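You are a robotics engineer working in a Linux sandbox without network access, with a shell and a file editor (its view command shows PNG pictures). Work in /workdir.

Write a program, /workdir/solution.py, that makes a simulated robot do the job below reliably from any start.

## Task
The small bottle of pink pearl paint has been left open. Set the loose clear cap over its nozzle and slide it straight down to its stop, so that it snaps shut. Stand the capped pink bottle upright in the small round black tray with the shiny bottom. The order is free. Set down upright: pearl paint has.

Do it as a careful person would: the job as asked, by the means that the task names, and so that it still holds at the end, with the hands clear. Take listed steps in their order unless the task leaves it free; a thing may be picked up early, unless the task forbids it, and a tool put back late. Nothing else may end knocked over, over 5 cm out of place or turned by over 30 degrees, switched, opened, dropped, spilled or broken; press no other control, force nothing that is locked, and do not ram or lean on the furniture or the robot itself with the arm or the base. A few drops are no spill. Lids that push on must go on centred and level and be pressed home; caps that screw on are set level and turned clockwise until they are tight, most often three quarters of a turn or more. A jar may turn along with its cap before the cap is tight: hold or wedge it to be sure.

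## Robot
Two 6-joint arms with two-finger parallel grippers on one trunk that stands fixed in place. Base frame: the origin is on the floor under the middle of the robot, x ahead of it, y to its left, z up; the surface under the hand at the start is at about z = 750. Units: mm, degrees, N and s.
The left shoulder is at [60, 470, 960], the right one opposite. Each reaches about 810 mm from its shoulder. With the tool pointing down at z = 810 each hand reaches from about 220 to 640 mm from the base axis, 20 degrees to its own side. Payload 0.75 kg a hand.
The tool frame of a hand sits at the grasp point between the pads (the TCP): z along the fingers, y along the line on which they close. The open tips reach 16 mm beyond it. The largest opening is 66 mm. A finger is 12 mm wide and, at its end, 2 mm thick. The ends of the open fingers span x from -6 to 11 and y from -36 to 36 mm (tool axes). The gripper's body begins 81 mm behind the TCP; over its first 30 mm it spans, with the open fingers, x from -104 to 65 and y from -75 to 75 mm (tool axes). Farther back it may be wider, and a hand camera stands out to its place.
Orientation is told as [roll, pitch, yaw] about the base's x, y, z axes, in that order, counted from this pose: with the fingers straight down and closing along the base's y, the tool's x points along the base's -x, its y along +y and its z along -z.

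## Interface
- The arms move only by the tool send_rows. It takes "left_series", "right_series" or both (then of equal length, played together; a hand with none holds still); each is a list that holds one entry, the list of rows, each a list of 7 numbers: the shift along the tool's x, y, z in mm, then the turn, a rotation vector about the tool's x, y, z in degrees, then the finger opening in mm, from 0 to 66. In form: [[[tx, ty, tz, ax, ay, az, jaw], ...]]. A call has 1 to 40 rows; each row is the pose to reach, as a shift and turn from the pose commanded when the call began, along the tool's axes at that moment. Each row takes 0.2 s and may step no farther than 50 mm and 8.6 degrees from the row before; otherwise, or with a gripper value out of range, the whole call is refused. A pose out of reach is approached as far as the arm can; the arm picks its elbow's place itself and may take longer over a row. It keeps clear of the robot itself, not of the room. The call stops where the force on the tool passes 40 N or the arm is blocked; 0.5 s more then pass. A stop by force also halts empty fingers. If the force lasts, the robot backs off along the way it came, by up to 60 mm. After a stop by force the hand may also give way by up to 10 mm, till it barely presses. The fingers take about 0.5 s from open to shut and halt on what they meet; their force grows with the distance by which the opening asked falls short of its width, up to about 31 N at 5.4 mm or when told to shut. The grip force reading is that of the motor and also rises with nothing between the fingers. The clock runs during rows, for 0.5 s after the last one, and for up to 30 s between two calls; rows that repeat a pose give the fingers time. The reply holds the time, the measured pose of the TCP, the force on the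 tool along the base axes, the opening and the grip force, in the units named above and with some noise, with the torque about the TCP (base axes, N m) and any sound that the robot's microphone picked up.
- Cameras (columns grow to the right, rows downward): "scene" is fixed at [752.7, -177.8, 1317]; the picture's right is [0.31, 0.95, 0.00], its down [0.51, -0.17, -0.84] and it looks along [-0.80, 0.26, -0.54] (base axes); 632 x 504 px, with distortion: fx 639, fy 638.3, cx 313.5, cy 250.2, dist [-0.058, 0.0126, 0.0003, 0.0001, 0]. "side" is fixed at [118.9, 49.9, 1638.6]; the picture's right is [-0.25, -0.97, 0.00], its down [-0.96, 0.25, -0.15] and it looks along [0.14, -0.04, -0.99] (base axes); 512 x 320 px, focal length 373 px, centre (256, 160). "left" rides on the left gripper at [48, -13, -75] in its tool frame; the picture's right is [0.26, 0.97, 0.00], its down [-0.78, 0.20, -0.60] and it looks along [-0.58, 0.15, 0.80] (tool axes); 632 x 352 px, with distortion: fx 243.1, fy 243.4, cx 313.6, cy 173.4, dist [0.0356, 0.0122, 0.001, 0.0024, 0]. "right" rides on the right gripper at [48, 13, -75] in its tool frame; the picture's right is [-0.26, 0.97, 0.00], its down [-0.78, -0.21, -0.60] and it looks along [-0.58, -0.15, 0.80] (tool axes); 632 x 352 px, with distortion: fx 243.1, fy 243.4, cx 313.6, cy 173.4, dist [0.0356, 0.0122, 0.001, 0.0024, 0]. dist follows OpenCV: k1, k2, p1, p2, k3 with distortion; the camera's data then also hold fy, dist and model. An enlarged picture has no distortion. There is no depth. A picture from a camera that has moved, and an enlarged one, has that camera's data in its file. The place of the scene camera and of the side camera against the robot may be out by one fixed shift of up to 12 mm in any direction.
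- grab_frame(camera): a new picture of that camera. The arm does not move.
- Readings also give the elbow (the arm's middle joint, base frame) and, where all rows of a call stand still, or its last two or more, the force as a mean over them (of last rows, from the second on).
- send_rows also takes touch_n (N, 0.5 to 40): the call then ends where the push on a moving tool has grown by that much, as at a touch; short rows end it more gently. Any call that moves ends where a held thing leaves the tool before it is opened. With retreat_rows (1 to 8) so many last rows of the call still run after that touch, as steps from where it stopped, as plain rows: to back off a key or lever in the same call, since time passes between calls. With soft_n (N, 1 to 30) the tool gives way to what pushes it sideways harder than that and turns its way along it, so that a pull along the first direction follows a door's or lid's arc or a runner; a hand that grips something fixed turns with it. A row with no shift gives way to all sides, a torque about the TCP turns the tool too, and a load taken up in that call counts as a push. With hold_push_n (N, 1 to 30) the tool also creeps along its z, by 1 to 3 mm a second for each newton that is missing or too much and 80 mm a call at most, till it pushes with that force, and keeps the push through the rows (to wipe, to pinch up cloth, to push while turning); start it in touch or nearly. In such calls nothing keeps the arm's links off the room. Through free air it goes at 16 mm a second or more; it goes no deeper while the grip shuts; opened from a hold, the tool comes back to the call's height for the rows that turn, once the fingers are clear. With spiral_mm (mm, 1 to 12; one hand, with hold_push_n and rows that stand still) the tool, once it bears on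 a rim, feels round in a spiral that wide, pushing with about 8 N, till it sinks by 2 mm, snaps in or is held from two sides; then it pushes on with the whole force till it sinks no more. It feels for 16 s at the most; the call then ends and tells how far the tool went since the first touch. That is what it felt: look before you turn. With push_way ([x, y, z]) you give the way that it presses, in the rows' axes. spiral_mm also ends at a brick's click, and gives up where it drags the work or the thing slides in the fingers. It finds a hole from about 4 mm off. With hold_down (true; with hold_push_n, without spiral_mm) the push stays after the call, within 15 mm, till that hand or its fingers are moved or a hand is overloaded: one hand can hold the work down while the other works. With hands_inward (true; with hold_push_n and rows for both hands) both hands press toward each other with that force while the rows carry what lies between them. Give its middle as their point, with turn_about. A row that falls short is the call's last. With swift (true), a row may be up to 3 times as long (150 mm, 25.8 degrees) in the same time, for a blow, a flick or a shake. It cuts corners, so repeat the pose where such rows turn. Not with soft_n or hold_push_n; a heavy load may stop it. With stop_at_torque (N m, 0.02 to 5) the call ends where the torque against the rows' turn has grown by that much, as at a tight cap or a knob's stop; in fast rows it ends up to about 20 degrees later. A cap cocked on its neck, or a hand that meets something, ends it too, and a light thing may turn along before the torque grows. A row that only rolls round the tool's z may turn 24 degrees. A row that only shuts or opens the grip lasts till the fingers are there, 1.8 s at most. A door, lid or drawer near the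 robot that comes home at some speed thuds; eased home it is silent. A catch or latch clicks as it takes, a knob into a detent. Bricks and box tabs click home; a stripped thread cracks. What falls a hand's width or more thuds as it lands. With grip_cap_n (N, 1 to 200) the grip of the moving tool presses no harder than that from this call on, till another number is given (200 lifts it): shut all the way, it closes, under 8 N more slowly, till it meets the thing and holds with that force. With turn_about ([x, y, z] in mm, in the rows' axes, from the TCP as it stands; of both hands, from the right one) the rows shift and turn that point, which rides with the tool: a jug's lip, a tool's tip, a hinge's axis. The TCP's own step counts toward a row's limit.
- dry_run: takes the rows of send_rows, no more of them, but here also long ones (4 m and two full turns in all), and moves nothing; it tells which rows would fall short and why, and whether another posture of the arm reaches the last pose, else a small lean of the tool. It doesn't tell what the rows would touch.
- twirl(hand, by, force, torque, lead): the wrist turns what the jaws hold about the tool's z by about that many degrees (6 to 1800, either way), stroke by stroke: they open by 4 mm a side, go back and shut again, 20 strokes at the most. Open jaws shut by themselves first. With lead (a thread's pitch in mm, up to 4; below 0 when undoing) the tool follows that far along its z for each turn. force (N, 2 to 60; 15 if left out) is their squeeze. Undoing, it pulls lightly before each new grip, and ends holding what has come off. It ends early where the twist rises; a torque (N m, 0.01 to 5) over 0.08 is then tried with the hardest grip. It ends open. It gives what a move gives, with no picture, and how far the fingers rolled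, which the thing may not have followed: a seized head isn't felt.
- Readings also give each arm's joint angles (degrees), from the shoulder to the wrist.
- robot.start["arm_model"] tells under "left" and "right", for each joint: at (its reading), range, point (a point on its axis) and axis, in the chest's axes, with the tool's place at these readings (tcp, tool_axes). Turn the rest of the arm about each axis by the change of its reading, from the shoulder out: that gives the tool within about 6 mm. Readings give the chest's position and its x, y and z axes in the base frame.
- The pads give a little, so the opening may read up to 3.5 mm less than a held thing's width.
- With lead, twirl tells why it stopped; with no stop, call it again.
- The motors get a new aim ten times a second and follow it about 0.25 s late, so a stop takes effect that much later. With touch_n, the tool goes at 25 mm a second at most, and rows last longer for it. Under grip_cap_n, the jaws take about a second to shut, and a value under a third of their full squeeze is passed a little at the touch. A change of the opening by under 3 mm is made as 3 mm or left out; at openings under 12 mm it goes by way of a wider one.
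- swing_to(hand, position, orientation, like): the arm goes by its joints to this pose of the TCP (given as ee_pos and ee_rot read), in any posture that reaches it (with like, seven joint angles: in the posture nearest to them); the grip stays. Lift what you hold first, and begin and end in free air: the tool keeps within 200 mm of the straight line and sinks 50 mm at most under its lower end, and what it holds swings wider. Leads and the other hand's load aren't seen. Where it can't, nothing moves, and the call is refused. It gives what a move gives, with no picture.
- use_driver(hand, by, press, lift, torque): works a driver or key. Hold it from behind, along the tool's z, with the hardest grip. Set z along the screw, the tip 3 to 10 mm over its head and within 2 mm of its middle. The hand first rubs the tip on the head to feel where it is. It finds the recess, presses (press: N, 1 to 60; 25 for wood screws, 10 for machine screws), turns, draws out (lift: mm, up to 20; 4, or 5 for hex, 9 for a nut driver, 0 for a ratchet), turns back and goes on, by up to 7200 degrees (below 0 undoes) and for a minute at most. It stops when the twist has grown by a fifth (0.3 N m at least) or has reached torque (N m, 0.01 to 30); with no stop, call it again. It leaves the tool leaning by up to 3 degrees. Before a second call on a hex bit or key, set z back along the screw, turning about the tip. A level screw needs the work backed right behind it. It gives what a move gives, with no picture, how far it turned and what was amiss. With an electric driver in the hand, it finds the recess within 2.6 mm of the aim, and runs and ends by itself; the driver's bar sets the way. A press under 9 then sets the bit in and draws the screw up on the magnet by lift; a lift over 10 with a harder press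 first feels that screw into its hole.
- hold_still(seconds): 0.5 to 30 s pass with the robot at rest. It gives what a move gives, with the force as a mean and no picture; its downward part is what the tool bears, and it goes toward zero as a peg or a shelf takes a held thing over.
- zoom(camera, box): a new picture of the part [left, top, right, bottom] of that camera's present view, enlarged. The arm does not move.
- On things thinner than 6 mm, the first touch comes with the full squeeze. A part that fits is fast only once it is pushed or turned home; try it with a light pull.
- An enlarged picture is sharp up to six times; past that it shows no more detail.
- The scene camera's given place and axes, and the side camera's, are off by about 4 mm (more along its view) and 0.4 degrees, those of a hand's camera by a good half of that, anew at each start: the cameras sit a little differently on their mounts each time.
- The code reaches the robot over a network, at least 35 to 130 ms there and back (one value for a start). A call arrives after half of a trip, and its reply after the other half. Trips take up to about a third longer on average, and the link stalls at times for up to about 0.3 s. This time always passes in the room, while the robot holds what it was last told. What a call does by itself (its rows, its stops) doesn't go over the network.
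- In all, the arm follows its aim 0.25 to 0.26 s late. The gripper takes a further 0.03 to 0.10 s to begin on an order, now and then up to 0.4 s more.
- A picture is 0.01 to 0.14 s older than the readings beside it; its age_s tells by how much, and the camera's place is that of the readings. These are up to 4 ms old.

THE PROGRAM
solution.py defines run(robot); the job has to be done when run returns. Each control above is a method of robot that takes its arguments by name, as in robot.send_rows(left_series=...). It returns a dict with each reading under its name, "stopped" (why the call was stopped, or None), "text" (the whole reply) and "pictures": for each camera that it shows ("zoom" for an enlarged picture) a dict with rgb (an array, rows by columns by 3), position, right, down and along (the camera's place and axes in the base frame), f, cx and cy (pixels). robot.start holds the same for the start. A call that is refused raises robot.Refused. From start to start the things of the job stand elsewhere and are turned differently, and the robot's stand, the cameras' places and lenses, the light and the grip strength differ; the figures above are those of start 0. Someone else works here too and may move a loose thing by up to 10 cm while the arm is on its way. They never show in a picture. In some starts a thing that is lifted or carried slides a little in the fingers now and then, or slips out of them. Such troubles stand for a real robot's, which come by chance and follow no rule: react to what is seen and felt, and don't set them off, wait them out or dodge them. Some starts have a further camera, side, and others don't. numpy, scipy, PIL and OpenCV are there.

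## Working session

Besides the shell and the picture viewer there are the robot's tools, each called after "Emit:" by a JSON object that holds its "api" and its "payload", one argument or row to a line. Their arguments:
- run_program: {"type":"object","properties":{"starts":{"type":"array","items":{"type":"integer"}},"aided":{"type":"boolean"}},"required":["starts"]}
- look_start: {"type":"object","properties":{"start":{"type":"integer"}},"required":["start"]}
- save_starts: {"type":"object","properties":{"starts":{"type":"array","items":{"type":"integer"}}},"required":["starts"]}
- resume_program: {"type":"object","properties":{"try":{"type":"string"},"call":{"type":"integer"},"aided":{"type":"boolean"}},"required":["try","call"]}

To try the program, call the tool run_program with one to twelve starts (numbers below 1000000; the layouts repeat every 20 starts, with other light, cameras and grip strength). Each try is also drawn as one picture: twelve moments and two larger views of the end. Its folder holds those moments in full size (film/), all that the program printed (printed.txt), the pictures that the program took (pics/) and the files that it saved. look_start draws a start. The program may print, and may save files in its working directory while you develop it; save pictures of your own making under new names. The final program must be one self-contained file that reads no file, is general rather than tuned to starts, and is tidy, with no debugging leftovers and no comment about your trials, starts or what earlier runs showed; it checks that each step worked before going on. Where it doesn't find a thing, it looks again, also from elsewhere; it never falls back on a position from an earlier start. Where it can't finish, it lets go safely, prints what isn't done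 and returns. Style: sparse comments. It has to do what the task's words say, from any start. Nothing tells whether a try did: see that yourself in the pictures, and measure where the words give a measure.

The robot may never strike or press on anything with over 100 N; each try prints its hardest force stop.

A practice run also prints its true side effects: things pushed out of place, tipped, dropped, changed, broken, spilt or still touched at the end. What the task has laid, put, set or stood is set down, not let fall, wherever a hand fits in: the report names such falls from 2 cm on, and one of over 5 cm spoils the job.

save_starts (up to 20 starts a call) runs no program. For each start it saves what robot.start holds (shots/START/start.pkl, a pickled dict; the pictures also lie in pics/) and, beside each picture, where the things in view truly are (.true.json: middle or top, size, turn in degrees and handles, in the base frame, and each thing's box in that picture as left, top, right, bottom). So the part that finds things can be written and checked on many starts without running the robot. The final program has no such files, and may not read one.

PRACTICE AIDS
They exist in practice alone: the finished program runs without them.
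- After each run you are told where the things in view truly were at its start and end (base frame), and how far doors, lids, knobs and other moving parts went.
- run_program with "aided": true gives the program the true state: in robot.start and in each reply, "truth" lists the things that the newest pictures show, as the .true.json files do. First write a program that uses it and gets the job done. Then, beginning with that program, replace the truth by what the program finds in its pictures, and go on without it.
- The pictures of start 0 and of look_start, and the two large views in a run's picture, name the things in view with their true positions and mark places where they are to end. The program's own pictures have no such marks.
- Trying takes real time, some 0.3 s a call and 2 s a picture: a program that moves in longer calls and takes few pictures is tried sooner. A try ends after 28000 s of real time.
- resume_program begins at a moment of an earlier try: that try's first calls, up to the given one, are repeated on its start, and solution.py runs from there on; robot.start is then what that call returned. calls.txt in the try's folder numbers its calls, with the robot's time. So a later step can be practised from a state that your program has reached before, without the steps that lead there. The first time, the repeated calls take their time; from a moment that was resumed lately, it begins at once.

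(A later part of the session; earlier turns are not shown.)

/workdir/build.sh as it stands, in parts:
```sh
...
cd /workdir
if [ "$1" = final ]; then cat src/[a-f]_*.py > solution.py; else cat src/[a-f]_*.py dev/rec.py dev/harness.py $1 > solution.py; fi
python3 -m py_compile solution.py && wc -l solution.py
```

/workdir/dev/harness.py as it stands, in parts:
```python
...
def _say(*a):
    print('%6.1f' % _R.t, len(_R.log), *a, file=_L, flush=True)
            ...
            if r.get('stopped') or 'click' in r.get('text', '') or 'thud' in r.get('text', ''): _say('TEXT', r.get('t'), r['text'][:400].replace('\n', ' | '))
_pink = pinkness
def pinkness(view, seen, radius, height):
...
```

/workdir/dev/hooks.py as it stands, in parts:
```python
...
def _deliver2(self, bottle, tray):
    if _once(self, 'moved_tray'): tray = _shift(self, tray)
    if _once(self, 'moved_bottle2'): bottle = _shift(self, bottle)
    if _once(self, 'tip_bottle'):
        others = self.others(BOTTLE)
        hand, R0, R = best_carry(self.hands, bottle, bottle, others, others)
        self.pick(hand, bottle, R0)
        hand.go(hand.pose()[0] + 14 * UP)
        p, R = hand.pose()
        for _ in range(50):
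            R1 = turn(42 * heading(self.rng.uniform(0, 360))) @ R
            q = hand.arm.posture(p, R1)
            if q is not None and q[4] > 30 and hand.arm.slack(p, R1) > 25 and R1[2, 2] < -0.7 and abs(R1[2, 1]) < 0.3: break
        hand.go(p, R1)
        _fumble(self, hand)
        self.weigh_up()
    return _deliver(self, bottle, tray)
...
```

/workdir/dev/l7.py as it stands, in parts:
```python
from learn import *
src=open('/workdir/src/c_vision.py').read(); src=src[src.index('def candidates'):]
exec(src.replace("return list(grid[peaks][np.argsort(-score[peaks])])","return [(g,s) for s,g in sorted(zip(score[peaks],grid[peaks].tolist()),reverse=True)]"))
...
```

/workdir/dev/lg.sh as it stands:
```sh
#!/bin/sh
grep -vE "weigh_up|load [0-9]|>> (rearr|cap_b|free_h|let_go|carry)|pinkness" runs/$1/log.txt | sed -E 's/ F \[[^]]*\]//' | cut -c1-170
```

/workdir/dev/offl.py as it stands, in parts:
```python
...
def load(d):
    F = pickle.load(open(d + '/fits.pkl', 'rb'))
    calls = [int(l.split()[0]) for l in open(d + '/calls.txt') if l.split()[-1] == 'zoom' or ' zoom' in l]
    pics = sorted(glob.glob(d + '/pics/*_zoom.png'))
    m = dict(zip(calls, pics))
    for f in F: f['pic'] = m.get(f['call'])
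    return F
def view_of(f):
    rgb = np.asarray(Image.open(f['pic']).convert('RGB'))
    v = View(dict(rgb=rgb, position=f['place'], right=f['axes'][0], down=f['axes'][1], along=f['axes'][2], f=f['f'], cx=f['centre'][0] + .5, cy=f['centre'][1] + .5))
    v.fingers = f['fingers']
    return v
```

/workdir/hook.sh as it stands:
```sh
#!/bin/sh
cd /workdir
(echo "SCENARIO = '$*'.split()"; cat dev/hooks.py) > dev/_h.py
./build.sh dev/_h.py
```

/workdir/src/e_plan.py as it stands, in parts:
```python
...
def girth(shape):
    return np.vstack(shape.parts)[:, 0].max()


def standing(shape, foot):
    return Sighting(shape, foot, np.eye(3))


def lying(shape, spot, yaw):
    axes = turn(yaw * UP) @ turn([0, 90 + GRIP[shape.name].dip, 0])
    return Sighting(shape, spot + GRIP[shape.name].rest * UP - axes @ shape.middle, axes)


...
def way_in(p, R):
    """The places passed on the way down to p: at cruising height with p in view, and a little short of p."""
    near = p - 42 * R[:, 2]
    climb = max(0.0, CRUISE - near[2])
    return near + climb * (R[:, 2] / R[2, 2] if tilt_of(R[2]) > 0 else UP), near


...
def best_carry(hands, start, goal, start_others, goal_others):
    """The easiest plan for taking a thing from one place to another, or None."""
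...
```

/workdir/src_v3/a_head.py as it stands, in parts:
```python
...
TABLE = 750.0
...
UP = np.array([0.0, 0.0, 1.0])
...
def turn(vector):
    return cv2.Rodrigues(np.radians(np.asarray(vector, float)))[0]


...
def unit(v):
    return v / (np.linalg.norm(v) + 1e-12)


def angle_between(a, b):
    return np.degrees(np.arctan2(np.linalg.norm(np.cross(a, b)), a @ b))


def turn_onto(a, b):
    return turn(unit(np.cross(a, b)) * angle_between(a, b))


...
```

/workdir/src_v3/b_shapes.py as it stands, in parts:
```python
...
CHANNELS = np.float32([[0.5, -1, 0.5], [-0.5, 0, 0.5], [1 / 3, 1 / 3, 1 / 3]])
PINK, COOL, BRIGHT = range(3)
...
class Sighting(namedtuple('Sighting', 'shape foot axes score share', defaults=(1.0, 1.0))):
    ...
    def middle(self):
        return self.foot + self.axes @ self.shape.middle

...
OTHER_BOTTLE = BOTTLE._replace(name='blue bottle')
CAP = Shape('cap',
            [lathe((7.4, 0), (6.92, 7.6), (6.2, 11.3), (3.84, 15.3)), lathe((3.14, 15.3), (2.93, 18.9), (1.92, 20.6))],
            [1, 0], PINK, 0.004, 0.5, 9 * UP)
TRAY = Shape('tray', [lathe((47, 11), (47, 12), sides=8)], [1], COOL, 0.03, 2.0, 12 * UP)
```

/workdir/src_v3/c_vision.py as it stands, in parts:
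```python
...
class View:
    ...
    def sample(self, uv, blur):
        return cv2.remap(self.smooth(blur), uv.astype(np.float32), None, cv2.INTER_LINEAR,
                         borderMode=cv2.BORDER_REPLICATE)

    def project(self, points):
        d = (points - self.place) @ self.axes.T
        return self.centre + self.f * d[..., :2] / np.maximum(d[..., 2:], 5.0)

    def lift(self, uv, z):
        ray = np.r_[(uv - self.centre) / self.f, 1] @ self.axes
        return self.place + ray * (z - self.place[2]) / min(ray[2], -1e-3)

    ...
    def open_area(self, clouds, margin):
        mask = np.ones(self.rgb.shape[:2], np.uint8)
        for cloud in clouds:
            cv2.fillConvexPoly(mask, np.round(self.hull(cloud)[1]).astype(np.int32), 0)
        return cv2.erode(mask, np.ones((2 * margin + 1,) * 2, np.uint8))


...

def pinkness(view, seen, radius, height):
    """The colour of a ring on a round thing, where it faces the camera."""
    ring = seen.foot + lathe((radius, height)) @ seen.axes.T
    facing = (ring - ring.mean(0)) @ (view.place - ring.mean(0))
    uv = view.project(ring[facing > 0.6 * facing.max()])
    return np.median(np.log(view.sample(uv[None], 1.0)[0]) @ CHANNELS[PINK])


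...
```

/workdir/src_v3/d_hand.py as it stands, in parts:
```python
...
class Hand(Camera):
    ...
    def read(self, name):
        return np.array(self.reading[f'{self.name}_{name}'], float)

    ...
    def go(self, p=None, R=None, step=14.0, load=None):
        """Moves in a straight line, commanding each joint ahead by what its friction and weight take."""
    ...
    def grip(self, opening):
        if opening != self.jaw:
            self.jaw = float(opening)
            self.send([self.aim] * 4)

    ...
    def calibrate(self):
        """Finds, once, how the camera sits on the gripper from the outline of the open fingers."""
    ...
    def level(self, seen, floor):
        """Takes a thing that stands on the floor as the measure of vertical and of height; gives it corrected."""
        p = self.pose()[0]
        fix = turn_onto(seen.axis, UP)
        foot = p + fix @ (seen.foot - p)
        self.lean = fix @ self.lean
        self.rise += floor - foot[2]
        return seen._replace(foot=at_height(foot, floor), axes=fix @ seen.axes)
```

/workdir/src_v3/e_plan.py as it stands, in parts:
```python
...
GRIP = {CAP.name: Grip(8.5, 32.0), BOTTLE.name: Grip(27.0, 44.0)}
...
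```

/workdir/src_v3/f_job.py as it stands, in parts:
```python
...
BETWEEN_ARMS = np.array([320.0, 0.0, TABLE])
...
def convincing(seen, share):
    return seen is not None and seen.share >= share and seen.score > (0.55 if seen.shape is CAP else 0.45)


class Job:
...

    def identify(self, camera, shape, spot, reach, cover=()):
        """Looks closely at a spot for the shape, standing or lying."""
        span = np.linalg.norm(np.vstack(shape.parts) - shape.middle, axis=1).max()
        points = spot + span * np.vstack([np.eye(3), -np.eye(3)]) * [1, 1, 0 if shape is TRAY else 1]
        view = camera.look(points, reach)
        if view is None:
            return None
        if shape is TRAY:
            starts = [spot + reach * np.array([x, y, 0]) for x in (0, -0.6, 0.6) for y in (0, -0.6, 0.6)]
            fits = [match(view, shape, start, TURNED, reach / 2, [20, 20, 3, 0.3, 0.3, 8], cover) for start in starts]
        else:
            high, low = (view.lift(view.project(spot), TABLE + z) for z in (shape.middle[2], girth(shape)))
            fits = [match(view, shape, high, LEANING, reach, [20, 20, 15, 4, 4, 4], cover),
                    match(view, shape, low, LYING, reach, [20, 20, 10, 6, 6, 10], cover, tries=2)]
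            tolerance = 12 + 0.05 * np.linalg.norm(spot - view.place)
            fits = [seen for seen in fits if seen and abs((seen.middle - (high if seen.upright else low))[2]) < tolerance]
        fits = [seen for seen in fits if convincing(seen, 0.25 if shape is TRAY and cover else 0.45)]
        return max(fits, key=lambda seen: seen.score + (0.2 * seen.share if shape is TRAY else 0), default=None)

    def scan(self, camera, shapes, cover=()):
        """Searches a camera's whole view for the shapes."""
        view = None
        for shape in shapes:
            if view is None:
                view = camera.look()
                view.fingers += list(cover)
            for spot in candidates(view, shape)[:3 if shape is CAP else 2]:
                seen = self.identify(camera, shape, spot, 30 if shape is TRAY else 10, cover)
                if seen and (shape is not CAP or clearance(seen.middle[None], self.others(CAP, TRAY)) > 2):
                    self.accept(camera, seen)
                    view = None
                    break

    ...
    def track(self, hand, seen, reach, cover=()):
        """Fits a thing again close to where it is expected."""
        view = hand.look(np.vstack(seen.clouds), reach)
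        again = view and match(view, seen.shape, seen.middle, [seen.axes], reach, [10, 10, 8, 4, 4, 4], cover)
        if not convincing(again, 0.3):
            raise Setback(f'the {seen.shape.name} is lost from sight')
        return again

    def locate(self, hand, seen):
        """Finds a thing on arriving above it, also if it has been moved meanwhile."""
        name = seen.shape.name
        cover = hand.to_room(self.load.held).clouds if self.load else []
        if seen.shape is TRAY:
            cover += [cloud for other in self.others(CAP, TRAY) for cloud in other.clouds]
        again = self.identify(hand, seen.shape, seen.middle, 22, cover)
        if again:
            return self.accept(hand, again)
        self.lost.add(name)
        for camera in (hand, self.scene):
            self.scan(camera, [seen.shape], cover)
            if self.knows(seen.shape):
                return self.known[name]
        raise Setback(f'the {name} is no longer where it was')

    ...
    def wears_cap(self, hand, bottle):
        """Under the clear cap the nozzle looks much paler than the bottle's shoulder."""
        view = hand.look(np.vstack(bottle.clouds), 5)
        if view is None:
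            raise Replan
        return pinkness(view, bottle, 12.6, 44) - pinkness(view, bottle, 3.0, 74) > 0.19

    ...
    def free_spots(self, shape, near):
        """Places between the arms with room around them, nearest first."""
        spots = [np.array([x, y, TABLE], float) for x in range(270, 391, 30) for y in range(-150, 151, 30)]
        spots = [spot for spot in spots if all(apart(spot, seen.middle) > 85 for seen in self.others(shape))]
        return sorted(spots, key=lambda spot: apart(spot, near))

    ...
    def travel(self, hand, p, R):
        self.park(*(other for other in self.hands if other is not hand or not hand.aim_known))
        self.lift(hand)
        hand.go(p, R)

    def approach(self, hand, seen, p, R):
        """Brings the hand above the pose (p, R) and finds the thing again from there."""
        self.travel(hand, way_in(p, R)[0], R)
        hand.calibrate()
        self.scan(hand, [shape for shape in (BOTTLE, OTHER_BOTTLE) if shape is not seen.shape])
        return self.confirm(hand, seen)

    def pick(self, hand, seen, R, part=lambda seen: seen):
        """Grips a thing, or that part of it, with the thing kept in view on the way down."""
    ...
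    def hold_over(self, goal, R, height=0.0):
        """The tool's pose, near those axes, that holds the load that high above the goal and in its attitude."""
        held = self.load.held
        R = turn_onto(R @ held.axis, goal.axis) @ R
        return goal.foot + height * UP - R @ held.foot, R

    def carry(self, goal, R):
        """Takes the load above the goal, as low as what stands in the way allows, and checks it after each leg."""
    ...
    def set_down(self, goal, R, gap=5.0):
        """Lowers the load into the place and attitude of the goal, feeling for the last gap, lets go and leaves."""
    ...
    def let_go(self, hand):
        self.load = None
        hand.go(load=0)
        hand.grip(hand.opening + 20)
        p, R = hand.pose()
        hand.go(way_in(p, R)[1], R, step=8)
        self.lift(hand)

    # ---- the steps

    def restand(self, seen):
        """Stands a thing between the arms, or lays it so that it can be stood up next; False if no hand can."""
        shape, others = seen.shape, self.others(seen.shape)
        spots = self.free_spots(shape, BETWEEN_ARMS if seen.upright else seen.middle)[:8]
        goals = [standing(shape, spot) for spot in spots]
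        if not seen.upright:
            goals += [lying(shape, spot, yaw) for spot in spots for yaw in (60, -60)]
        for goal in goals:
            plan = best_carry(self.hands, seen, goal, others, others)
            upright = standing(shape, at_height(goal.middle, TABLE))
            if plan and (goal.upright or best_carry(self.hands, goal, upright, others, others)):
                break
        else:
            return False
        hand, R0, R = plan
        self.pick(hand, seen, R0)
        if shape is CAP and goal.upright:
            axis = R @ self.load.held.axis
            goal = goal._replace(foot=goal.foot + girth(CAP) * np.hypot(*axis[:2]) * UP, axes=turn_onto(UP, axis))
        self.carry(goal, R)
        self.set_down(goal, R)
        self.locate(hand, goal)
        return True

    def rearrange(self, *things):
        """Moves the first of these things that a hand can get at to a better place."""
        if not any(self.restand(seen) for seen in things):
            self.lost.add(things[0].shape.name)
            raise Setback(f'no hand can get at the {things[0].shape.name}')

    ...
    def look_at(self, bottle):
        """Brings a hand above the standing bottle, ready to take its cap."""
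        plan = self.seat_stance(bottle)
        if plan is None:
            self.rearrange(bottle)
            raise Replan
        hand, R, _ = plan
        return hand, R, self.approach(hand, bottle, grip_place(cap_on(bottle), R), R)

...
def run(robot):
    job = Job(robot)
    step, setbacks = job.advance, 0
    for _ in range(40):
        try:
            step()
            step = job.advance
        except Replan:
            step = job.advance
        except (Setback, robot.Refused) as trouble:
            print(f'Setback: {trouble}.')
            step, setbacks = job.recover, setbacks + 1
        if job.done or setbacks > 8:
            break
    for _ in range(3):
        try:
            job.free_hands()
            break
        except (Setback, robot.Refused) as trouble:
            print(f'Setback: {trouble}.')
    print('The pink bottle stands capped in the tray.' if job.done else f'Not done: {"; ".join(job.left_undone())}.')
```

```bash
cd /workdir && python3 - <<'E'
def sub(s, a, b):
    assert s.count(a) == 1, (s.count(a), a)
    return s.replace(a, b)
p='src/c_vision.py'; s=open(p).read()
s=sub(s,'''def pinkness(view, seen, radius, height):
    """The colour of a ring on a round thing, where it faces the camera."""
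''','''def ring_colour(view, seen, radius, height):
    """The colour of a ring on a round thing, where it faces the camera."""
''')
s=sub(s,'''    return np.median(np.log(view.sample(uv[None], 1.0)[0]) @ CHANNELS[PINK])
''','''    return np.median(np.log(view.sample(uv[None], 1.0)[0]) @ CHANNELS.T, 0)


def likeness(view, seen, cover):
    """Ranks the fits of a shape; 0 for one that has the wrong colours."""
    if seen.shape is TRAY:
        return seen.score + 0.2 * seen.share
    if seen.shape is not CAP:
        blue = ring_colour(view, seen, 12.2, 47)[COOL] > 0.1
        return seen.score * (blue == (seen.shape is OTHER_BOTTLE))
    # The clear cap fills its outline with a faint pink, and nothing round it has that tint.
    scale = view.scale(seen.middle)
    free = view.open_area(view.fingers + list(cover), 3) > 0
    away = cv2.distanceTransform(view.open_area(seen.clouds, 0), cv2.DIST_L2, 3) / scale
    inside, around = free & (away == 0), free & (away > 0) & (away < 8)
    if min(inside.sum(), around.sum()) < 10:
        return 0.0
    colours = view.colours(max(1, round(0.4 * scale)))
    colours = colours - np.median(colours[around], 0)
    tint = np.median(colours[inside], 0)
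    tinted = np.clip(2 * np.abs(colours[..., PINK]) / max(tint[PINK], 0.02) - 0.5, 0, 1)
    total = seen.score + tinted[inside].sum() / (inside.sum() + tinted[around].sum())
    return (total + 0.05 * seen.upright) * (total > 1.22 and tint[PINK] < 0.13 and tint[BRIGHT] > -0.15)
''')
open(p,'w').write(s)

p='src/d_hand.py'; s=open(p).read()
s=sub(s,'''        foot = p + fix @ (seen.foot - p)
        self.lean''','''        foot = p + fix @ (seen.foot - p)
        if angle_between(fix @ self.lean @ UP, UP) > 10 or abs(self.rise + floor - foot[2]) > 30:
            return seen
        self.lean''')
open(p,'w').write(s)

p='src/f_job.py'; s=open(p).read()
s=sub(s,'''    def identify(self, camera, shape, spot, reach, cover=()):''','''    def identify(self, camera, shape, spot, reach, share, cover):''')
s=sub(s,'''            high, low = (view.lift(view.project(spot), TABLE + z) for z in (shape.middle[2], girth(shape)))''',
'''            high, low = (view.lift(view.project(spot), TABLE + z) for z in (shape.middle[2], 0.8 * girth(shape)))''')
s=sub(s,'''        fits = [seen for seen in fits if convincing(seen, 0.25 if shape is TRAY and cover else 0.45)]
        return max(fits, key=lambda seen: seen.score + (0.2 * seen.share if shape is TRAY else 0), default=None)
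''','''        beside = [*cover, *(cloud for other in self.others(CAP, TRAY) for cloud in other.clouds)]
        ranked = [(likeness(view, seen, beside), seen) for seen in fits if convincing(seen, share)]
        return max([(0.0, None)] + ranked, key=lambda pair: pair[0])[1]
''')
s=sub(s,'''                seen = self.identify(camera, shape, spot, 30 if shape is TRAY else 10, cover)
''','''                seen = self.identify(camera, shape, spot, 30 if shape is TRAY else 10, 0.4, cover)
''')
s=sub(s,'''        again = self.identify(hand, seen.shape, seen.middle, 22, cover)
''','''        again = self.identify(hand, seen.shape, seen.middle, 22, 0.25 if seen.shape is TRAY else 0.4, cover)
''')
s=sub(s,'''        if not convincing(again, 0.3):
            raise''','''        if not convincing(again, 0.3):
            self.lost.add(seen.shape.name)
            raise''')
s=sub(s,'''        return pinkness(view, bottle, 12.6, 44) - pinkness(view, bottle, 3.0, 74) > 0.19''',
'''        return (ring_colour(view, bottle, 12.6, 44) - ring_colour(view, bottle, 3.0, 74))[PINK] > 0.19''')
s=sub(s,'''        self.travel(hand, way_in(p, R)[0], R)
        hand.calibrate()
''','''        self.travel(hand, way_in(p, R)[0], R)
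        hand.grip(66)
        hand.calibrate()
''')
s=sub(s,'''        held = self.load.held
        R = turn_onto(R @ held.axis, goal.axis) @ R
        return''','''        held = self.load.held
        slop = max(GRIP[held.shape.name].leans) if goal.foot[2] < TABLE + 20 else 0
        axis = R @ held.axis
        R = turn(unit(np.cross(axis, goal.axis)) * max(0, angle_between(axis, goal.axis) - slop)) @ R
        return''')
a=s.index('    def restand'); b=s.index('    def rearrange')
s=s[:a]+'''    def restand(self, seen):
        """Stands a thing between the arms, or lays it so that it can be stood up next; False if no hand can."""
        shape, others = seen.shape, self.others(seen.shape)

        def plan_for(start, goal):
            return best_carry(self.hands, start, goal, others, others)

        near = BETWEEN_ARMS if seen.upright else np.clip(seen.middle, [300, -120, 0], [340, 120, TABLE])
        options = []
        for rank, spot in enumerate(self.free_spots(shape, near)[:8]):
            plan = plan_for(seen, standing(shape, spot))
            options += [(plan.effort + 2 * rank, plan)] if plan else []
            for yaw in (45, -45) if rank < 5 and not seen.upright else ():
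                plan = plan_for(seen, lying(shape, spot, yaw))
                then = plan and plan_for(plan.goal, standing(shape, spot))
                options += [(plan.effort + then.effort + 15 + 2 * rank, plan)] if then else []
        if not options:
            return False
        _, hand, first, last, goal = min(options, key=lambda option: option[0])[1]
        self.pick(hand, seen, first)
        self.carry(goal, last)
        self.set_down(goal, last, gap=9.0)
        self.locate(hand, goal)
        return True

'''+s[b:]
s=sub(s,'''        hand, R0, R = plan
        self.pick(hand, cap, R0)''','''        hand, R = plan.hand, plan.last
        self.pick(hand, cap, plan.first)''')
s=sub(s,'''        hand, R, _ = plan
''','''        hand, R = plan.hand, plan.first
''')
s=sub(s,'''        hand, R0, R = plan
        self.pick(hand, bottle, R0)''','''        hand, R = plan.hand, plan.last
        self.pick(hand, bottle, plan.first)''')
s=sub(s,'for _ in range(40):\n        try:','for _ in range(60):\n        try:')
s=sub(s,'setbacks > 8','setbacks > 10')
open(p,'w').write(s)

p='dev/harness.py'; s=open(p).read()
a=s.index('_pink = pinkness')
s=s[:a]+'''_like = likeness
def likeness(view, seen, cover):
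    v = _like(view, seen, cover)
    if seen.shape is CAP or not v: _say('  like', seen.shape.name, 'up' if seen.upright else 'lying', '%.2f' % v)
    return v
'''
open(p,'w').write(s)
p='dev/hooks.py'; s=open(p).read()
s=sub(s,"hand, R0, R = best_carry(self.hands, bottle, bottle, others, others)","_, hand, R0, R, _ = best_carry(self.hands, bottle, bottle, others, others)")
open(p,'w').write(s)
E
cat > dev/likestat.py <<'E'
import sys, glob, re, pickle
sys.path.insert(0, 'dev')
from offl import *
R = {(r['run'], r['n']): r for r in pickle.load(open('dev/capstat.pkl','rb'))}
res = {}
for d in sorted(glob.glob('runs/02[0-4]_*')):
    for f in load(d):
        r = R.get((d[5:], f['n']))
        if r and r['score'] > 0.55 and r['share'] > 0.4:
            s = Sighting(CAP, *f['fit']); v = likeness(view_of(f), s, f['cover'])
            res.setdefault((r['run'], r['call']), []).append((v, s.upright, r))
for k, g in res.items():
    v, up, r = max(g, key=lambda x: x[0])
    true = r['dist'] < 45
    if true and (v == 0 or up != (r['tz'] > 757.5)) or not true and v > 0: print(true, k, r['n'], '%.2f' % v, up, r['tz'], int(r['dist']), '%.2f' % r['score'], r['diff'])
E
timeout 500 python3 dev/likestat.py
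```

```text
True ('022_start87', 8) 5 0.00 False 760.0 9 0.62 [0.08 0.14 0.36]
True ('023_start90', 124) 58 1.65 False 759.0 11 0.83 [0.08 0.15 0.75]
True ('023_start95', 84) 32 1.83 False 760.0 12 0.89 [0.09 0.17 0.87]
False ('024_start100', 283) 212 1.23 False 755.0 73 0.57 [0.08 0.16 1.11]
False ('024_start95', 203) 96 1.57 True 760.0 62 0.74 [0.08 0.02 0.22]
True ('024_start96', 150) 59 1.68 False 759.0 7 0.81 [0.07 0.15 0.71]
False ('024_start97', 184) 65 1.61 False 755.0 47 0.74 [0.08 0.15 0.63]
True ('024_start97', 642) 240 1.61 False 759.0 5 0.81 [0.08 0.12 0.53]
```

```bash
cd /workdir && python3 - <<'E'
def sub(s, a, b):
    assert s.count(a) == 1, (s.count(a), a)
    return s.replace(a, b)
p='src/f_job.py'; s=open(p).read()
s=sub(s,'''            options += [(plan.effort + 2 * rank, plan)] if plan else []
            for yaw in (45, -45) if rank < 5 and not seen.upright else ():
''','''            options += [(plan.effort + 2 * rank, plan)] if plan else []
            if seen.upright and options:
                break
            for yaw in () if seen.upright else (45, -45):
''')
open(p,'w').write(s)
E
sed -i 's/|pinkness//' dev/lg.sh; ./hook.sh drop_cap
```

```text
1422 solution.py
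```

Emit:
{"api": "run_program", "payload": {
  "starts": [95,97,98,100,101,102],
  "aided": true
}}

```text
start 95: the program ran to its end; ended at 300 s after 217 calls; force stops 0; side effects: none; picture: runs/025_start95/film.png
truly, at the start (base frame, mm): pearl paint bottle middle [380.0, -35.0, 791.0], turned 88.0 degrees; paint tray top [324.0, 185.0, 752.0], turned -9.0 degrees; pearl paint cap middle [420.0, -70.0, 760.0], turned -90.0 degrees; paint tray middle [324.0, 185.0, 756.0], turned -9.0 degrees; chiffon rosette middle [517.0, -170.0, 755.0]; pearl paint cap middle [460.0, 300.0, 826.0], turned -90.0 degrees; chiffon rosette middle [508.0, -231.0, 755.0]; pearl paint bottle middle [460.0, 300.0, 791.0], turned -90.0 degrees
truly, at the end (base frame, mm): pearl paint bottle middle [324.0, 186.0, 793.0], turned 101.0 degrees; paint tray top [324.0, 185.0, 752.0], turned -9.0 degrees; pearl paint cap middle [460.0, 300.0, 826.0], turned -90.0 degrees; pearl paint cap middle [324.0, 186.0, 827.0], turned 179.0 degrees; pearl paint bottle middle [460.0, 300.0, 791.0], turned -90.0 degrees; paint tray middle [324.0, 185.0, 756.0], turned -9.0 degrees; chiffon ribbon middle [512.0, -498.0, 750.0], its own corners [[484.0, -386.0, 750.0], [484.0, -608.0, 751.0], [534.0, -610.0, 750.0], [534.0, -388.0, 750.0]], 100% lying open; chiffon rosette middle [508.0, -231.0, 755.0]; paper pad middle [564.0, 346.0, 752.0], turned -109.0 degrees; chiffon rosette middle [517.0, -170.0, 755.0]; card kit pack middle [612.0, 371.0, 756.0], turned -109.0 degrees; punch lever middle [618.0, 525.0, 806.0], turned to -0.0 degrees (shut 0.0, open 20.0); old card front middle [605.0, -315.0, 750.0], turned -94.0 degrees; circle punch middle [585.0, 505.0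, 775.0], turned -90.0 degrees; card strip middle [555.0, 615.0, 750.0], turned -86.0 degrees; felt wiper middle [525.0, -670.0, 765.0], turned -80.0 degrees
truly, parts that move: punch lever turns from 0 (shut) to 20 (open) degrees: -0 at the start, -0 to -0 on the way, -0 at the end; punch ram slides from 0 (shut) to 16 (open) mm: -0 at the start, -0 to -0 on the way, -0 at the end; front flap turns from 0 (shut) to 175 (open) degrees: -0 at the start, -0 to -0 on the way, -0 at the end
HOOK drop_cap
Setback: the cap has slipped out.
The pink bottle stands capped in the tray.

start 97: the program ran to its end; ended at 179 s after 144 calls; force stops 0; side effects: none; picture: runs/025_start97/film.png
truly, at the start (base frame, mm): pearl paint bottle middle [341.0, -43.0, 791.0], turned -167.0 degrees; paint tray top [314.0, 105.0, 752.0], turned 125.0 degrees; pearl paint cap middle [410.0, 250.0, 826.0], turned -90.0 degrees; paint tray middle [314.0, 105.0, 756.0], turned 125.0 degrees; pearl paint bottle middle [410.0, 250.0, 791.0], turned -90.0 degrees; pearl paint cap middle [370.0, -120.0, 760.0], turned -90.0 degrees; chiffon rosette middle [466.0, -220.0, 755.0]; chiffon rosette middle [458.0, -281.0, 755.0]; paper pad middle [514.0, 296.0, 752.0], turned -110.0 degrees; old card front middle [555.0, -365.0, 750.0], turned -94.0 degrees; glitter glue cap middle [675.0, -255.0, 826.0], turned -102.0 degrees; left trim rosette middle [611.0, 99.0, 760.0]; middle trim rosette middle [621.0, 63.0, 761.0]; card kit pack middle [562.0, 321.0, 756.0], turned -110.0 degrees; coloured pencil middle [628.0, -271.0, 753.0], turned -168.0 degrees; glitter glue bottle middle [675.0, -255.0, 791.0], turned -102.0 degrees
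truly, at the end (base frame, mm): pearl paint bottle middle [313.0, 105.0, 793.0], turned -159.0 degrees; paint tray top [314.0, 105.0, 752.0], turned 125.0 degrees; pearl paint cap middle [410.0, 250.0, 826.0], turned -90.0 degrees; pearl paint bottle middle [410.0, 250.0, 791.0], turned -90.0 degrees; chiffon rosette middle [458.0, -281.0, 755.0]; pearl paint cap middle [313.0, 105.0, 827.0], turned 7.0 degrees; paper pad middle [514.0, 296.0, 752.0], turned -110.0 degrees; chiffon rosette middle [466.0, -220.0, 755.0]; punch lever middle [568.0, 475.0, 806.0], turned to -0.0 degrees (shut 0.0, open 20.0); chiffon ribbon middle [462.0, -548.0, 750.0], its own corners [[434.0, -436.0, 750.0], [434.0, -658.0, 751.0], [484.0, -661.0, 750.0], [484.0, -438.0, 750.0]], 100% lying open; old card front middle [555.0, -365.0, 750.0], turned -94.0 degrees; card kit pack middle [562.0, 321.0, 756.0], turned -110.0 degrees; circle punch middle [535.0, 455.0, 775.0], turned -90.0 degrees; card strip middle [505.0, 565.0, 750.0], turned -86.0 degrees; paint tray middle [314.0, 105.0, 756.0], turned 125.0 degrees; cream rosette middle [636.0, 323.0, 767.0]
truly, parts that move: punch lever turns from 0 (shut) to 20 (open) degrees: -0 at the start, -0 to -0 on the way, -0 at the end; punch ram slides from 0 (shut) to 16 (open) mm: -0 at the start, -0 to -0 on the way, -0 at the end; front flap turns from 0 (shut) to 175 (open) degrees: -0 at the start, -0 to -0 on the way, -0 at the end
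HOOK drop_cap
Setback: the cap has slipped out.
The pink bottle stands capped in the tray.

start 98: the program ran to its end; ended at 196 s after 149 calls; force stops 0; side effects: none; picture: runs/025_start98/film.png
truly, at the start (base frame, mm): pearl paint bottle middle [375.0, -101.0, 791.0], turned 126.0 degrees; paint tray top [353.0, 93.0, 752.0], turned 69.0 degrees; pearl paint cap middle [410.0, 200.0, 826.0], turned -90.0 degrees; pearl paint cap middle [370.0, -170.0, 760.0], turned -90.0 degrees; paint tray middle [353.0, 93.0, 756.0], turned 69.0 degrees; chiffon rosette middle [466.0, -270.0, 755.0]; chiffon rosette middle [458.0, -331.0, 755.0]; pearl paint bottle middle [410.0, 200.0, 791.0], turned -90.0 degrees; glitter glue cap middle [675.0, -305.0, 826.0], turned -102.0 degrees; sealed kraft envelope middle [609.0, -111.0, 750.0], turned -92.0 degrees; sunflower card middle [608.0, -99.0, 751.0], turned -92.0 degrees; old card front middle [555.0, -415.0, 750.0], turned -94.0 degrees; coloured pencil middle [628.0, -321.0, 753.0], turned -168.0 degrees; paper pad middle [514.0, 246.0, 752.0], turned -110.0 degrees; glitter glue bottle middle [675.0, -305.0, 791.0], turned -102.0 degrees; right trim rosette middle [633.0, -25.0, 762.0]
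truly, at the end (base frame, mm): pearl paint bottle middle [354.0, 97.0, 793.0], turned 80.0 degrees; paint tray top [353.0, 92.0, 752.0], turned 69.0 degrees; pearl paint cap middle [410.0, 200.0, 826.0], turned -90.0 degrees; chiffon rosette middle [458.0, -331.0, 755.0]; pearl paint bottle middle [410.0, 200.0, 791.0], turned -90.0 degrees; chiffon rosette middle [466.0, -270.0, 755.0]; punch lever middle [568.0, 425.0, 806.0], turned to -0.0 degrees (shut 0.0, open 20.0); pearl paint cap middle [354.0, 97.0, 827.0], turned -43.0 degrees; punch ram middle [565.0, 425.0, 786.0], slid to -0.0 (shut 0.0, open 16.0); card strip middle [505.0, 515.0, 750.0], turned -86.0 degrees; paper pad middle [514.0, 246.0, 752.0], turned -110.0 degrees; circle punch middle [535.0, 405.0, 775.0], turned -90.0 degrees; old card front middle [555.0, -415.0, 750.0], turned -94.0 degrees; chiffon ribbon middle [462.0, -598.0, 750.0], its own corners [[434.0, -486.0, 750.0], [434.0, -708.0, 751.0], [484.0, -711.0, 750.0], [484.0, -488.0, 750.0]], 100% lying open; card kit pack middle [562.0, 271.0, 756.0], turned -110.0 degrees; paint tray middle [353.0, 92.0, 756.0], turned 69.0 degrees
truly, parts that move: punch lever turns from 0 (shut) to 20 (open) degrees: -0 at the start, -0 to -0 on the way, -0 at the end; punch ram slides from 0 (shut) to 16 (open) mm: -0 at the start, -0 to -0 on the way, -0 at the end; front flap turns from 0 (shut) to 175 (open) degrees: -0 at the start, -0 to -0 on the way, -0 at the end
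HOOK drop_cap
Setback: the cap has slipped out.
The pink bottle stands capped in the tray.

start 100: the program ran to its end; ended at 358 s after 215 calls; force stops 0; side effects: none; picture: runs/025_start100/film.png
truly, at the start (base frame, mm): pearl paint bottle middle [239.0, -11.0, 791.0], turned -10.0 degrees; paint tray top [258.0, 97.0, 752.0], turned -97.0 degrees; pearl paint cap middle [320.0, -70.0, 760.0], turned -90.0 degrees; chiffon rosette middle [416.0, -170.0, 755.0]; chiffon rosette middle [408.0, -231.0, 755.0]; pearl paint cap middle [360.0, 300.0, 826.0], turned -90.0 degrees; paint tray middle [258.0, 97.0, 756.0], turned -97.0 degrees; pearl paint bottle middle [360.0, 300.0, 791.0], turned -90.0 degrees; sealed kraft envelope middle [559.0, -11.0, 750.0], turned -92.0 degrees; sunflower card middle [558.0, 1.0, 751.0], turned -92.0 degrees; glitter glue cap middle [625.0, -205.0, 826.0], turned -102.0 degrees; old card front middle [505.0, -315.0, 750.0], turned -94.0 degrees; coloured pencil middle [578.0, -221.0, 753.0], turned -168.0 degrees; left trim rosette middle [561.0, 149.0, 760.0]; middle trim rosette middle [571.0, 113.0, 761.0]; glitter glue bottle middle [625.0, -205.0, 791.0], turned -102.0 degrees
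truly, at the end (base frame, mm): pearl paint bottle middle [259.0, 97.0, 793.0], turned 0.0 degrees; paint tray top [258.0, 97.0, 752.0], turned -97.0 degrees; pearl paint cap middle [360.0, 300.0, 826.0], turned -90.0 degrees; pearl paint bottle middle [360.0, 300.0, 791.0], turned -90.0 degrees; paper pad middle [464.0, 346.0, 752.0], turned -110.0 degrees; chiffon ribbon middle [412.0, -498.0, 750.0], its own corners [[384.0, -386.0, 750.0], [384.0, -608.0, 751.0], [434.0, -611.0, 750.0], [434.0, -388.0, 750.0]], 100% lying open; chiffon rosette middle [408.0, -231.0, 755.0]; card kit pack middle [512.0, 371.0, 756.0], turned -110.0 degrees; punch lever middle [518.0, 525.0, 806.0], turned to -0.0 degrees (shut 0.0, open 20.0); old card front middle [505.0, -315.0, 750.0], turned -94.0 degrees; pearl paint cap middle [259.0, 97.0, 827.0], turned 83.0 degrees; chiffon rosette middle [416.0, -170.0, 755.0]; circle punch middle [485.0, 505.0, 775.0], turned -90.0 degrees; crumpled paper scrap middle [469.0, -600.0, 761.0]; cream rosette middle [586.0, 373.0, 767.0]; card blank middle [570.0, -435.0, 750.0], turned -87.0 degrees
truly, parts that move: punch lever turns from 0 (shut) to 20 (open) degrees: -0 at the start, -0 to -0 on the way, -0 at the end; front flap turns from 0 (shut) to 175 (open) degrees: -0 at the start, -0 to -0 on the way, -0 at the end
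HOOK drop_cap
Setback: the cap has slipped out.
The pink bottle stands capped in the tray.

start 101: the program ran to its end; ended at 299 s after 213 calls; force stops 0; side effects: none; picture: runs/025_start101/film.png
truly, at the start (base frame, mm): pearl paint bottle middle [315.0, 58.0, 791.0], turned -3.0 degrees; paint tray top [411.0, 186.0, 752.0], turned -91.0 degrees; pearl paint cap middle [420.0, -70.0, 760.0], turned -90.0 degrees; chiffon rosette middle [516.0, -170.0, 755.0]; chiffon rosette middle [508.0, -231.0, 755.0]; pearl paint cap middle [460.0, 300.0, 826.0], turned -90.0 degrees; paint tray middle [411.0, 186.0, 756.0], turned -91.0 degrees; pearl paint bottle middle [460.0, 300.0, 791.0], turned -90.0 degrees; sealed kraft envelope middle [659.0, -11.0, 750.0], turned -92.0 degrees; sunflower card middle [658.0, 1.0, 751.0], turned -92.0 degrees; old card front middle [605.0, -315.0, 750.0], turned -94.0 degrees; glitter glue cap middle [725.0, -205.0, 826.0], turned -102.0 degrees; coloured pencil middle [678.0, -221.0, 753.0], turned -168.0 degrees
truly, at the end (base frame, mm): pearl paint bottle middle [412.0, 184.0, 793.0], turned 17.0 degrees; paint tray top [411.0, 186.0, 752.0], turned -90.0 degrees; pearl paint cap middle [460.0, 300.0, 826.0], turned -90.0 degrees; pearl paint bottle middle [460.0, 300.0, 791.0], turned -90.0 degrees; pearl paint cap middle [412.0, 184.0, 827.0], turned -106.0 degrees; paint tray middle [411.0, 186.0, 756.0], turned -90.0 degrees; chiffon ribbon middle [512.0, -498.0, 750.0], its own corners [[484.0, -386.0, 750.0], [484.0, -608.0, 751.0], [534.0, -611.0, 750.0], [534.0, -388.0, 750.0]], 100% lying open; chiffon rosette middle [508.0, -231.0, 755.0]; paper pad middle [564.0, 346.0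, 752.0], turned -110.0 degrees; chiffon rosette middle [516.0, -170.0, 755.0]; card kit pack middle [612.0, 371.0, 756.0], turned -110.0 degrees; punch lever middle [618.0, 525.0, 806.0], turned to -0.0 degrees (shut 0.0, open 20.0); old card front middle [605.0, -315.0, 750.0], turned -94.0 degrees; circle punch middle [585.0, 505.0, 775.0], turned -90.0 degrees; crumpled paper scrap middle [569.0, -600.0, 761.0]; card strip middle [555.0, 615.0, 750.0], turned -86.0 degrees
truly, parts that move: punch lever turns from 0 (shut) to 20 (open) degrees: -0 at the start, -0 to -0 on the way, -0 at the end; front flap turns from 0 (shut) to 175 (open) degrees: -0 at the start, -0 to -0 on the way, -0 at the end; punch ram slides from 0 (shut) to 16 (open) mm: -0 at the start, -0 to -0 on the way, -0 at the end
HOOK drop_cap
Setback: the cap has slipped out.
Setback: the cap is no longer where it was.
The pink bottle stands capped in the tray.

start 102: the program ran to its end; ended at 295 s after 203 calls; force stops 0; side effects: none; picture: runs/025_start102/film.png
truly, at the start (base frame, mm): pearl paint bottle middle [305.0, -38.0, 791.0], turned -54.0 degrees; paint tray top [286.0, 198.0, 752.0], turned 91.0 degrees; pearl paint cap middle [360.0, 250.0, 826.0], turned -90.0 degrees; pearl paint cap middle [320.0, -120.0, 760.0], turned -90.0 degrees; pearl paint bottle middle [360.0, 250.0, 791.0], turned -90.0 degrees; paint tray middle [286.0, 198.0, 756.0], turned 91.0 degrees; chiffon rosette middle [416.0, -220.0, 755.0]; chiffon rosette middle [408.0, -281.0, 755.0]; left trim rosette middle [561.0, 99.0, 760.0]; paper pad middle [464.0, 296.0, 752.0], turned -110.0 degrees; sealed kraft envelope middle [559.0, -61.0, 750.0], turned -92.0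 degrees; sunflower card middle [558.0, -49.0, 751.0], turned -92.0 degrees; middle trim rosette middle [571.0, 63.0, 761.0]; right trim rosette middle [583.0, 25.0, 762.0]; card kit pack middle [512.0, 321.0, 756.0], turned -110.0 degrees; glitter glue cap middle [625.0, -255.0, 826.0], turned -102.0 degrees
truly, at the end (base frame, mm): pearl paint bottle middle [287.0, 196.0, 793.0], turned 50.0 degrees; paint tray top [286.0, 198.0, 752.0], turned 91.0 degrees; pearl paint cap middle [360.0, 250.0, 826.0], turned -90.0 degrees; pearl paint cap middle [287.0, 196.0, 827.0], turned 99.0 degrees; pearl paint bottle middle [360.0, 250.0, 791.0], turned -90.0 degrees; chiffon rosette middle [408.0, -281.0, 755.0]; punch lever middle [518.0, 475.0, 806.0], turned to -0.0 degrees (shut 0.0, open 20.0); paper pad middle [464.0, 296.0, 752.0], turned -110.0 degrees; paint tray middle [286.0, 198.0, 756.0], turned 91.0 degrees; chiffon rosette middle [416.0, -220.0, 755.0]; punch ram middle [515.0, 475.0, 786.0], slid to -0.0 (shut 0.0, open 16.0); chiffon ribbon middle [412.0, -548.0, 750.0], its own corners [[384.0, -436.0, 750.0], [384.0, -658.0, 751.0], [434.0, -661.0, 750.0], [434.0, -438.0, 750.0]], 100% lying open; old card front middle [505.0, -365.0, 750.0], turned -94.0 degrees; card kit pack middle [512.0, 321.0, 756.0], turned -110.0 degrees; circle punch middle [485.0, 455.0, 775.0], turned -90.0 degrees; card strip middle [455.0, 565.0, 750.0], turned -86.0 degrees
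truly, parts that move: punch lever turns from 0 (shut) to 20 (open) degrees: -0 at the start, -0 to -0 on the way, -0 at the end; punch ram slides from 0 (shut) to 16 (open) mm: -0 at the start, -0 to -0 on the way, -0 at the end; front flap turns from 0 (shut) to 175 (open) degrees: -0 at the start, -0 to -0 on the way, -0 at the end
HOOK drop_cap
Setback: the cap has slipped out.
The pink bottle stands capped in the tray.
```

```bash
cd /workdir && for s in 95 100 101 102; do echo == $s; dev/lg.sh 025_start$s | sed -n '/HOOK drop/,/>> press/p' | grep -E ">> (restand|set_down|press)|!! restand|cap kept|cap identify 0\.[6-9]" | sed -E 's/ (bottle|tray) \[[^]]*\]//g' | cut -c1-110; done
```

```text
== 95
  73.2 56   fit 20 cap identify 0.63 1.00 foot [ 498.3 -123.3  751. ] axis [ 4.3  3.9 57. ]
  73.2 56   fit 21 cap identify 0.89 1.00 foot [ 506.7 -122.1  752.9] axis [-56.6  -6.1  -6.7]
  73.2 56 >> restand cap [ 491. -140.  755.]
 106.8 61   fit 25 cap identify 0.88 1.00 foot [ 501.6 -134.2  752. ] axis [-57.   -5.9  -2. ]
 120.2 70   fit 28 cap kept 0.21 0.91 foot [ 502.  -134.6  862.4] axis [-56.4  -6.2  -8.2]
 122.3 72   fit 33 cap kept 0.65 0.90 foot [ 447.1 -130.2  858.7] axis [-54.    4.8  18.6]
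 124.4 74   fit 38 cap kept 0.62 0.91 foot [ 390.7 -126.4  860.6] axis [-40.9   9.2  39.1]
 126.5 76   fit 43 cap kept 0.53 0.91 foot [ 337.6 -123.6  862.2] axis [-21.5   6.6  52.7]
 126.5 76 >> set_down cap [ 335. -122.  875.]
 152.0 99   fit 56 cap identify 0.70 1.00 foot [367.7 372.7 700.5] axis [-4.7  2.1 57.1]
 152.0 99   fit 57 cap identify 0.66 1.00 foot [406.5 344.6 751. ] axis [-48.6  28.8   9.7]
 152.0 100   fit 58 cap identify 0.81 1.00 foot [ 339.1 -120.   751.3] axis [-0.6 -0.3 57.3]
 152.0 100   fit 59 cap identify 0.76 1.00 foot [ 344.6 -118.4  757.2] axis [-54.9 -16.3  -0.9]
 162.2 107   fit 64 cap identify 0.83 1.00 foot [ 339.8 -121.   748. ] axis [-0.4 -0.5 57.3]
 162.2 107   fit 65 cap identify 0.67 1.00 foot [ 346.  -114.5  744.3] axis [-44.3 -36.2  -3.6]
 178.3 119   fit 70 cap kept 0.89 0.83 foot [371.8 -42.1 860.4] axis [ 0.5 -0.6 57.3]
 194.1 133 >> press cap [380. -36. 831.]
== 100
  78.4 55   fit 23 cap identify 0.89 1.00 foot [380.9  -1.4 753. ] axis [-34.5 -45.6  -3.1]
  78.4 55 >> restand cap [366. -11. 755.]
 105.8 58   fit 25 cap identify 0.88 1.00 foot [372.1   3.7 755.5] axis [-34.3 -45.8  -3. ]
 122.8 71   fit 28 cap kept 0.88 0.90 foot [370.1   3.2 791.6] axis [-33.5 -45.9  -7.3]
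 127.3 73   fit 29 cap kept 0.86 0.90 foot [354.1   5.6 792.8] axis [ 40.6 -39.5  -8.9]
 127.3 73 >> set_down cap [364.  -5. 793.]
 145.6 86   fit 31 cap identify 0.87 1.00 foot [354.3   8.  751.4] axis [ 39.6 -41.3  -3.5]
 145.6 86 >> restand cap [365.  -3. 755.]
 184.5 92   fit 35 cap identify 0.86 1.00 foot [354.7   6.  749.3] axis [ 40.6 -40.5  -0.3]
 199.5 102   fit 38 cap kept 0.63 0.94 foot [353.    5.1 858.3] axis [ 42.1 -38.4  -5.9]
 208.3 104   fit 43 cap kept 0.41 0.94 foot [330.9  -1.4 864. ] axis [-18.4  15.7  52. ]
 208.3 104 >> set_down cap [332.   0. 876.]
 233.5 121   fit 48 cap identify 0.74 0.12 foot [518.  273.8 749.8] axis [ 7.7  5.3 56.5]
 233.5 125   fit 54 cap identify 0.88 1.00 foot [333.8  -9.7 748.3] axis [-0.1  0.3 57.3]
 233.5 125   fit 55 cap identify 0.79 1.00 foot [330.3  -5.4 753.4] axis [ 36.1 -44.2   5. ]
 246.9 130   fit 58 cap identify 0.84 1.00 foot [342.4   5.7 753.4] axis [-2.4 -1.6 57.2]
 246.9 130   fit 59 cap identify 0.62 1.00 foot [351.5   4.1 744.9] axis [-57.2   3.   -0.9]
 263.2 141   fit 64 cap kept 0.90 0.81 foot [239.1  -3.8 862.5] axis [-0.9  0.5 57.3]
 272.7 150 >> press cap [238. -11. 831.]
== 101
  76.3 58   fit 19 cap identify 0.86 1.00 foot [471.6 -22.9 744.4] axis [-16.4 -54.8  -2.8]
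  76.3 58 >> restand cap [455. -20. 755.]
 102.6 63   fit 23 cap identify 0.86 1.00 foot [461.4 -11.1 750. ] axis [-15.1 -55.2  -1.7]
 118.3 74   fit 26 cap kept 0.64 0.96 foot [460.4 -12.6 860.5] axis [-15.  -55.3  -0.8]
 124.4 76   fit 31 cap kept 0.74 0.95 foot [382.6 -27.  863.6] axis [55.7  3.4 12.9]
 130.7 78   fit 36 cap kept 0.58 0.93 foot [330.8 -30.  858.9] axis [-13.6  14.1  53.8]
 130.7 78 >> set_down cap [324. -27. 867.]
 150.8 97   fit 49 cap identify 0.73 1.00 foot [477.7 219.2 744.2] axis [ 0.1 -1.4 57.3]
 150.8 97   fit 50 cap identify 0.71 1.00 foot [477.  223.2 747.6] axis [  9.8 -56.    6.9]
 150.8 98 !! restand Setback the cap is no longer where it was
 172.6 110   fit 55 cap identify 0.87 0.96 foot [333.9 -39.2 744.3] axis [-1.   0.4 57.3]
 172.6 110   fit 56 cap identify 0.78 0.70 foot [332.5 -41.7 743.9] axis [36.7 43.4 -7.1]
 178.2 116   fit 61 cap identify 0.86 1.00 foot [329.7 -33.3 748. ] axis [-0.6 -0.6 57.3]
 178.2 116   fit 62 cap identify 0.76 1.00 foot [326.  -39.2 750.7] axis [30.1 47.3 11.6]
 197.0 130   fit 67 cap kept 0.93 0.86 foot [314.3  59.2 857.7] axis [-0.9 -0.1 57.3]
 215.4 146 >> press cap [315.  57. 829.]
== 102
  73.1 57   fit 28 cap identify 0.80 1.00 foot [ 434.9 -106.8  744.6] axis [-13.9  55.5   3. ]
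  73.1 57 >> restand cap [ 429. -112.  755.]
 103.7 61   fit 32 cap identify 0.78 1.00 foot [ 429.6 -118.   754.2] axis [-9.4 56.3 -4.4]
 122.7 74   fit 35 cap kept 0.73 0.94 foot [ 429.  -117.   857.9] axis [-10.8  56.   -5.2]
 125.6 76   fit 40 cap kept 0.73 0.76 foot [ 382.5 -119.6  853.2] axis [-19.3  37.9  38.5]
 128.6 78   fit 45 cap kept 0.71 0.94 foot [ 332.1 -121.   861.9] axis [-16.9   3.4  54.6]
 128.6 78 >> set_down cap [ 333. -123.  878.]
 155.0 101   fit 58 cap identify 0.83 1.00 foot [ 347.7 -123.1  754.6] axis [-1.2 -0.  57.3]
 155.0 101   fit 59 cap identify 0.67 1.00 foot [ 347.8 -123.6  746.9] axis [43.7 36.7  4.7]
 167.5 107   fit 62 cap identify 0.80 1.00 foot [ 337.9 -121.5  749.3] axis [-0.3  0.  57.3]
 167.5 107   fit 63 cap identify 0.62 1.00 foot [ 347.9 -120.3  735.5] axis [-56.4  -9.8   1.2]
 186.4 121   fit 68 cap kept 0.91 0.84 foot [305.1 -34.6 858.6] axis [-2.7  1.  57.2]
 197.2 131 >> press cap [304. -38. 830.]
```

```bash
cd /workdir && python3 - <<'E'
def sub(s, a, b):
    assert s.count(a) == 1, (s.count(a), a)
    return s.replace(a, b)
p='src/f_job.py'; s=open(p).read()
s=sub(s,'''        hand.go(way_in(p, R)[1], R, step=8)
        self.lift(hand)
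''','''        hand.go(way_in(p, R)[1], R, step=8)
        self.lift(hand)
        hand.grip(66)
''')
open(p,'w').write(s)
E
./hook.sh tip_bottle
```

```text
1423 solution.py
```

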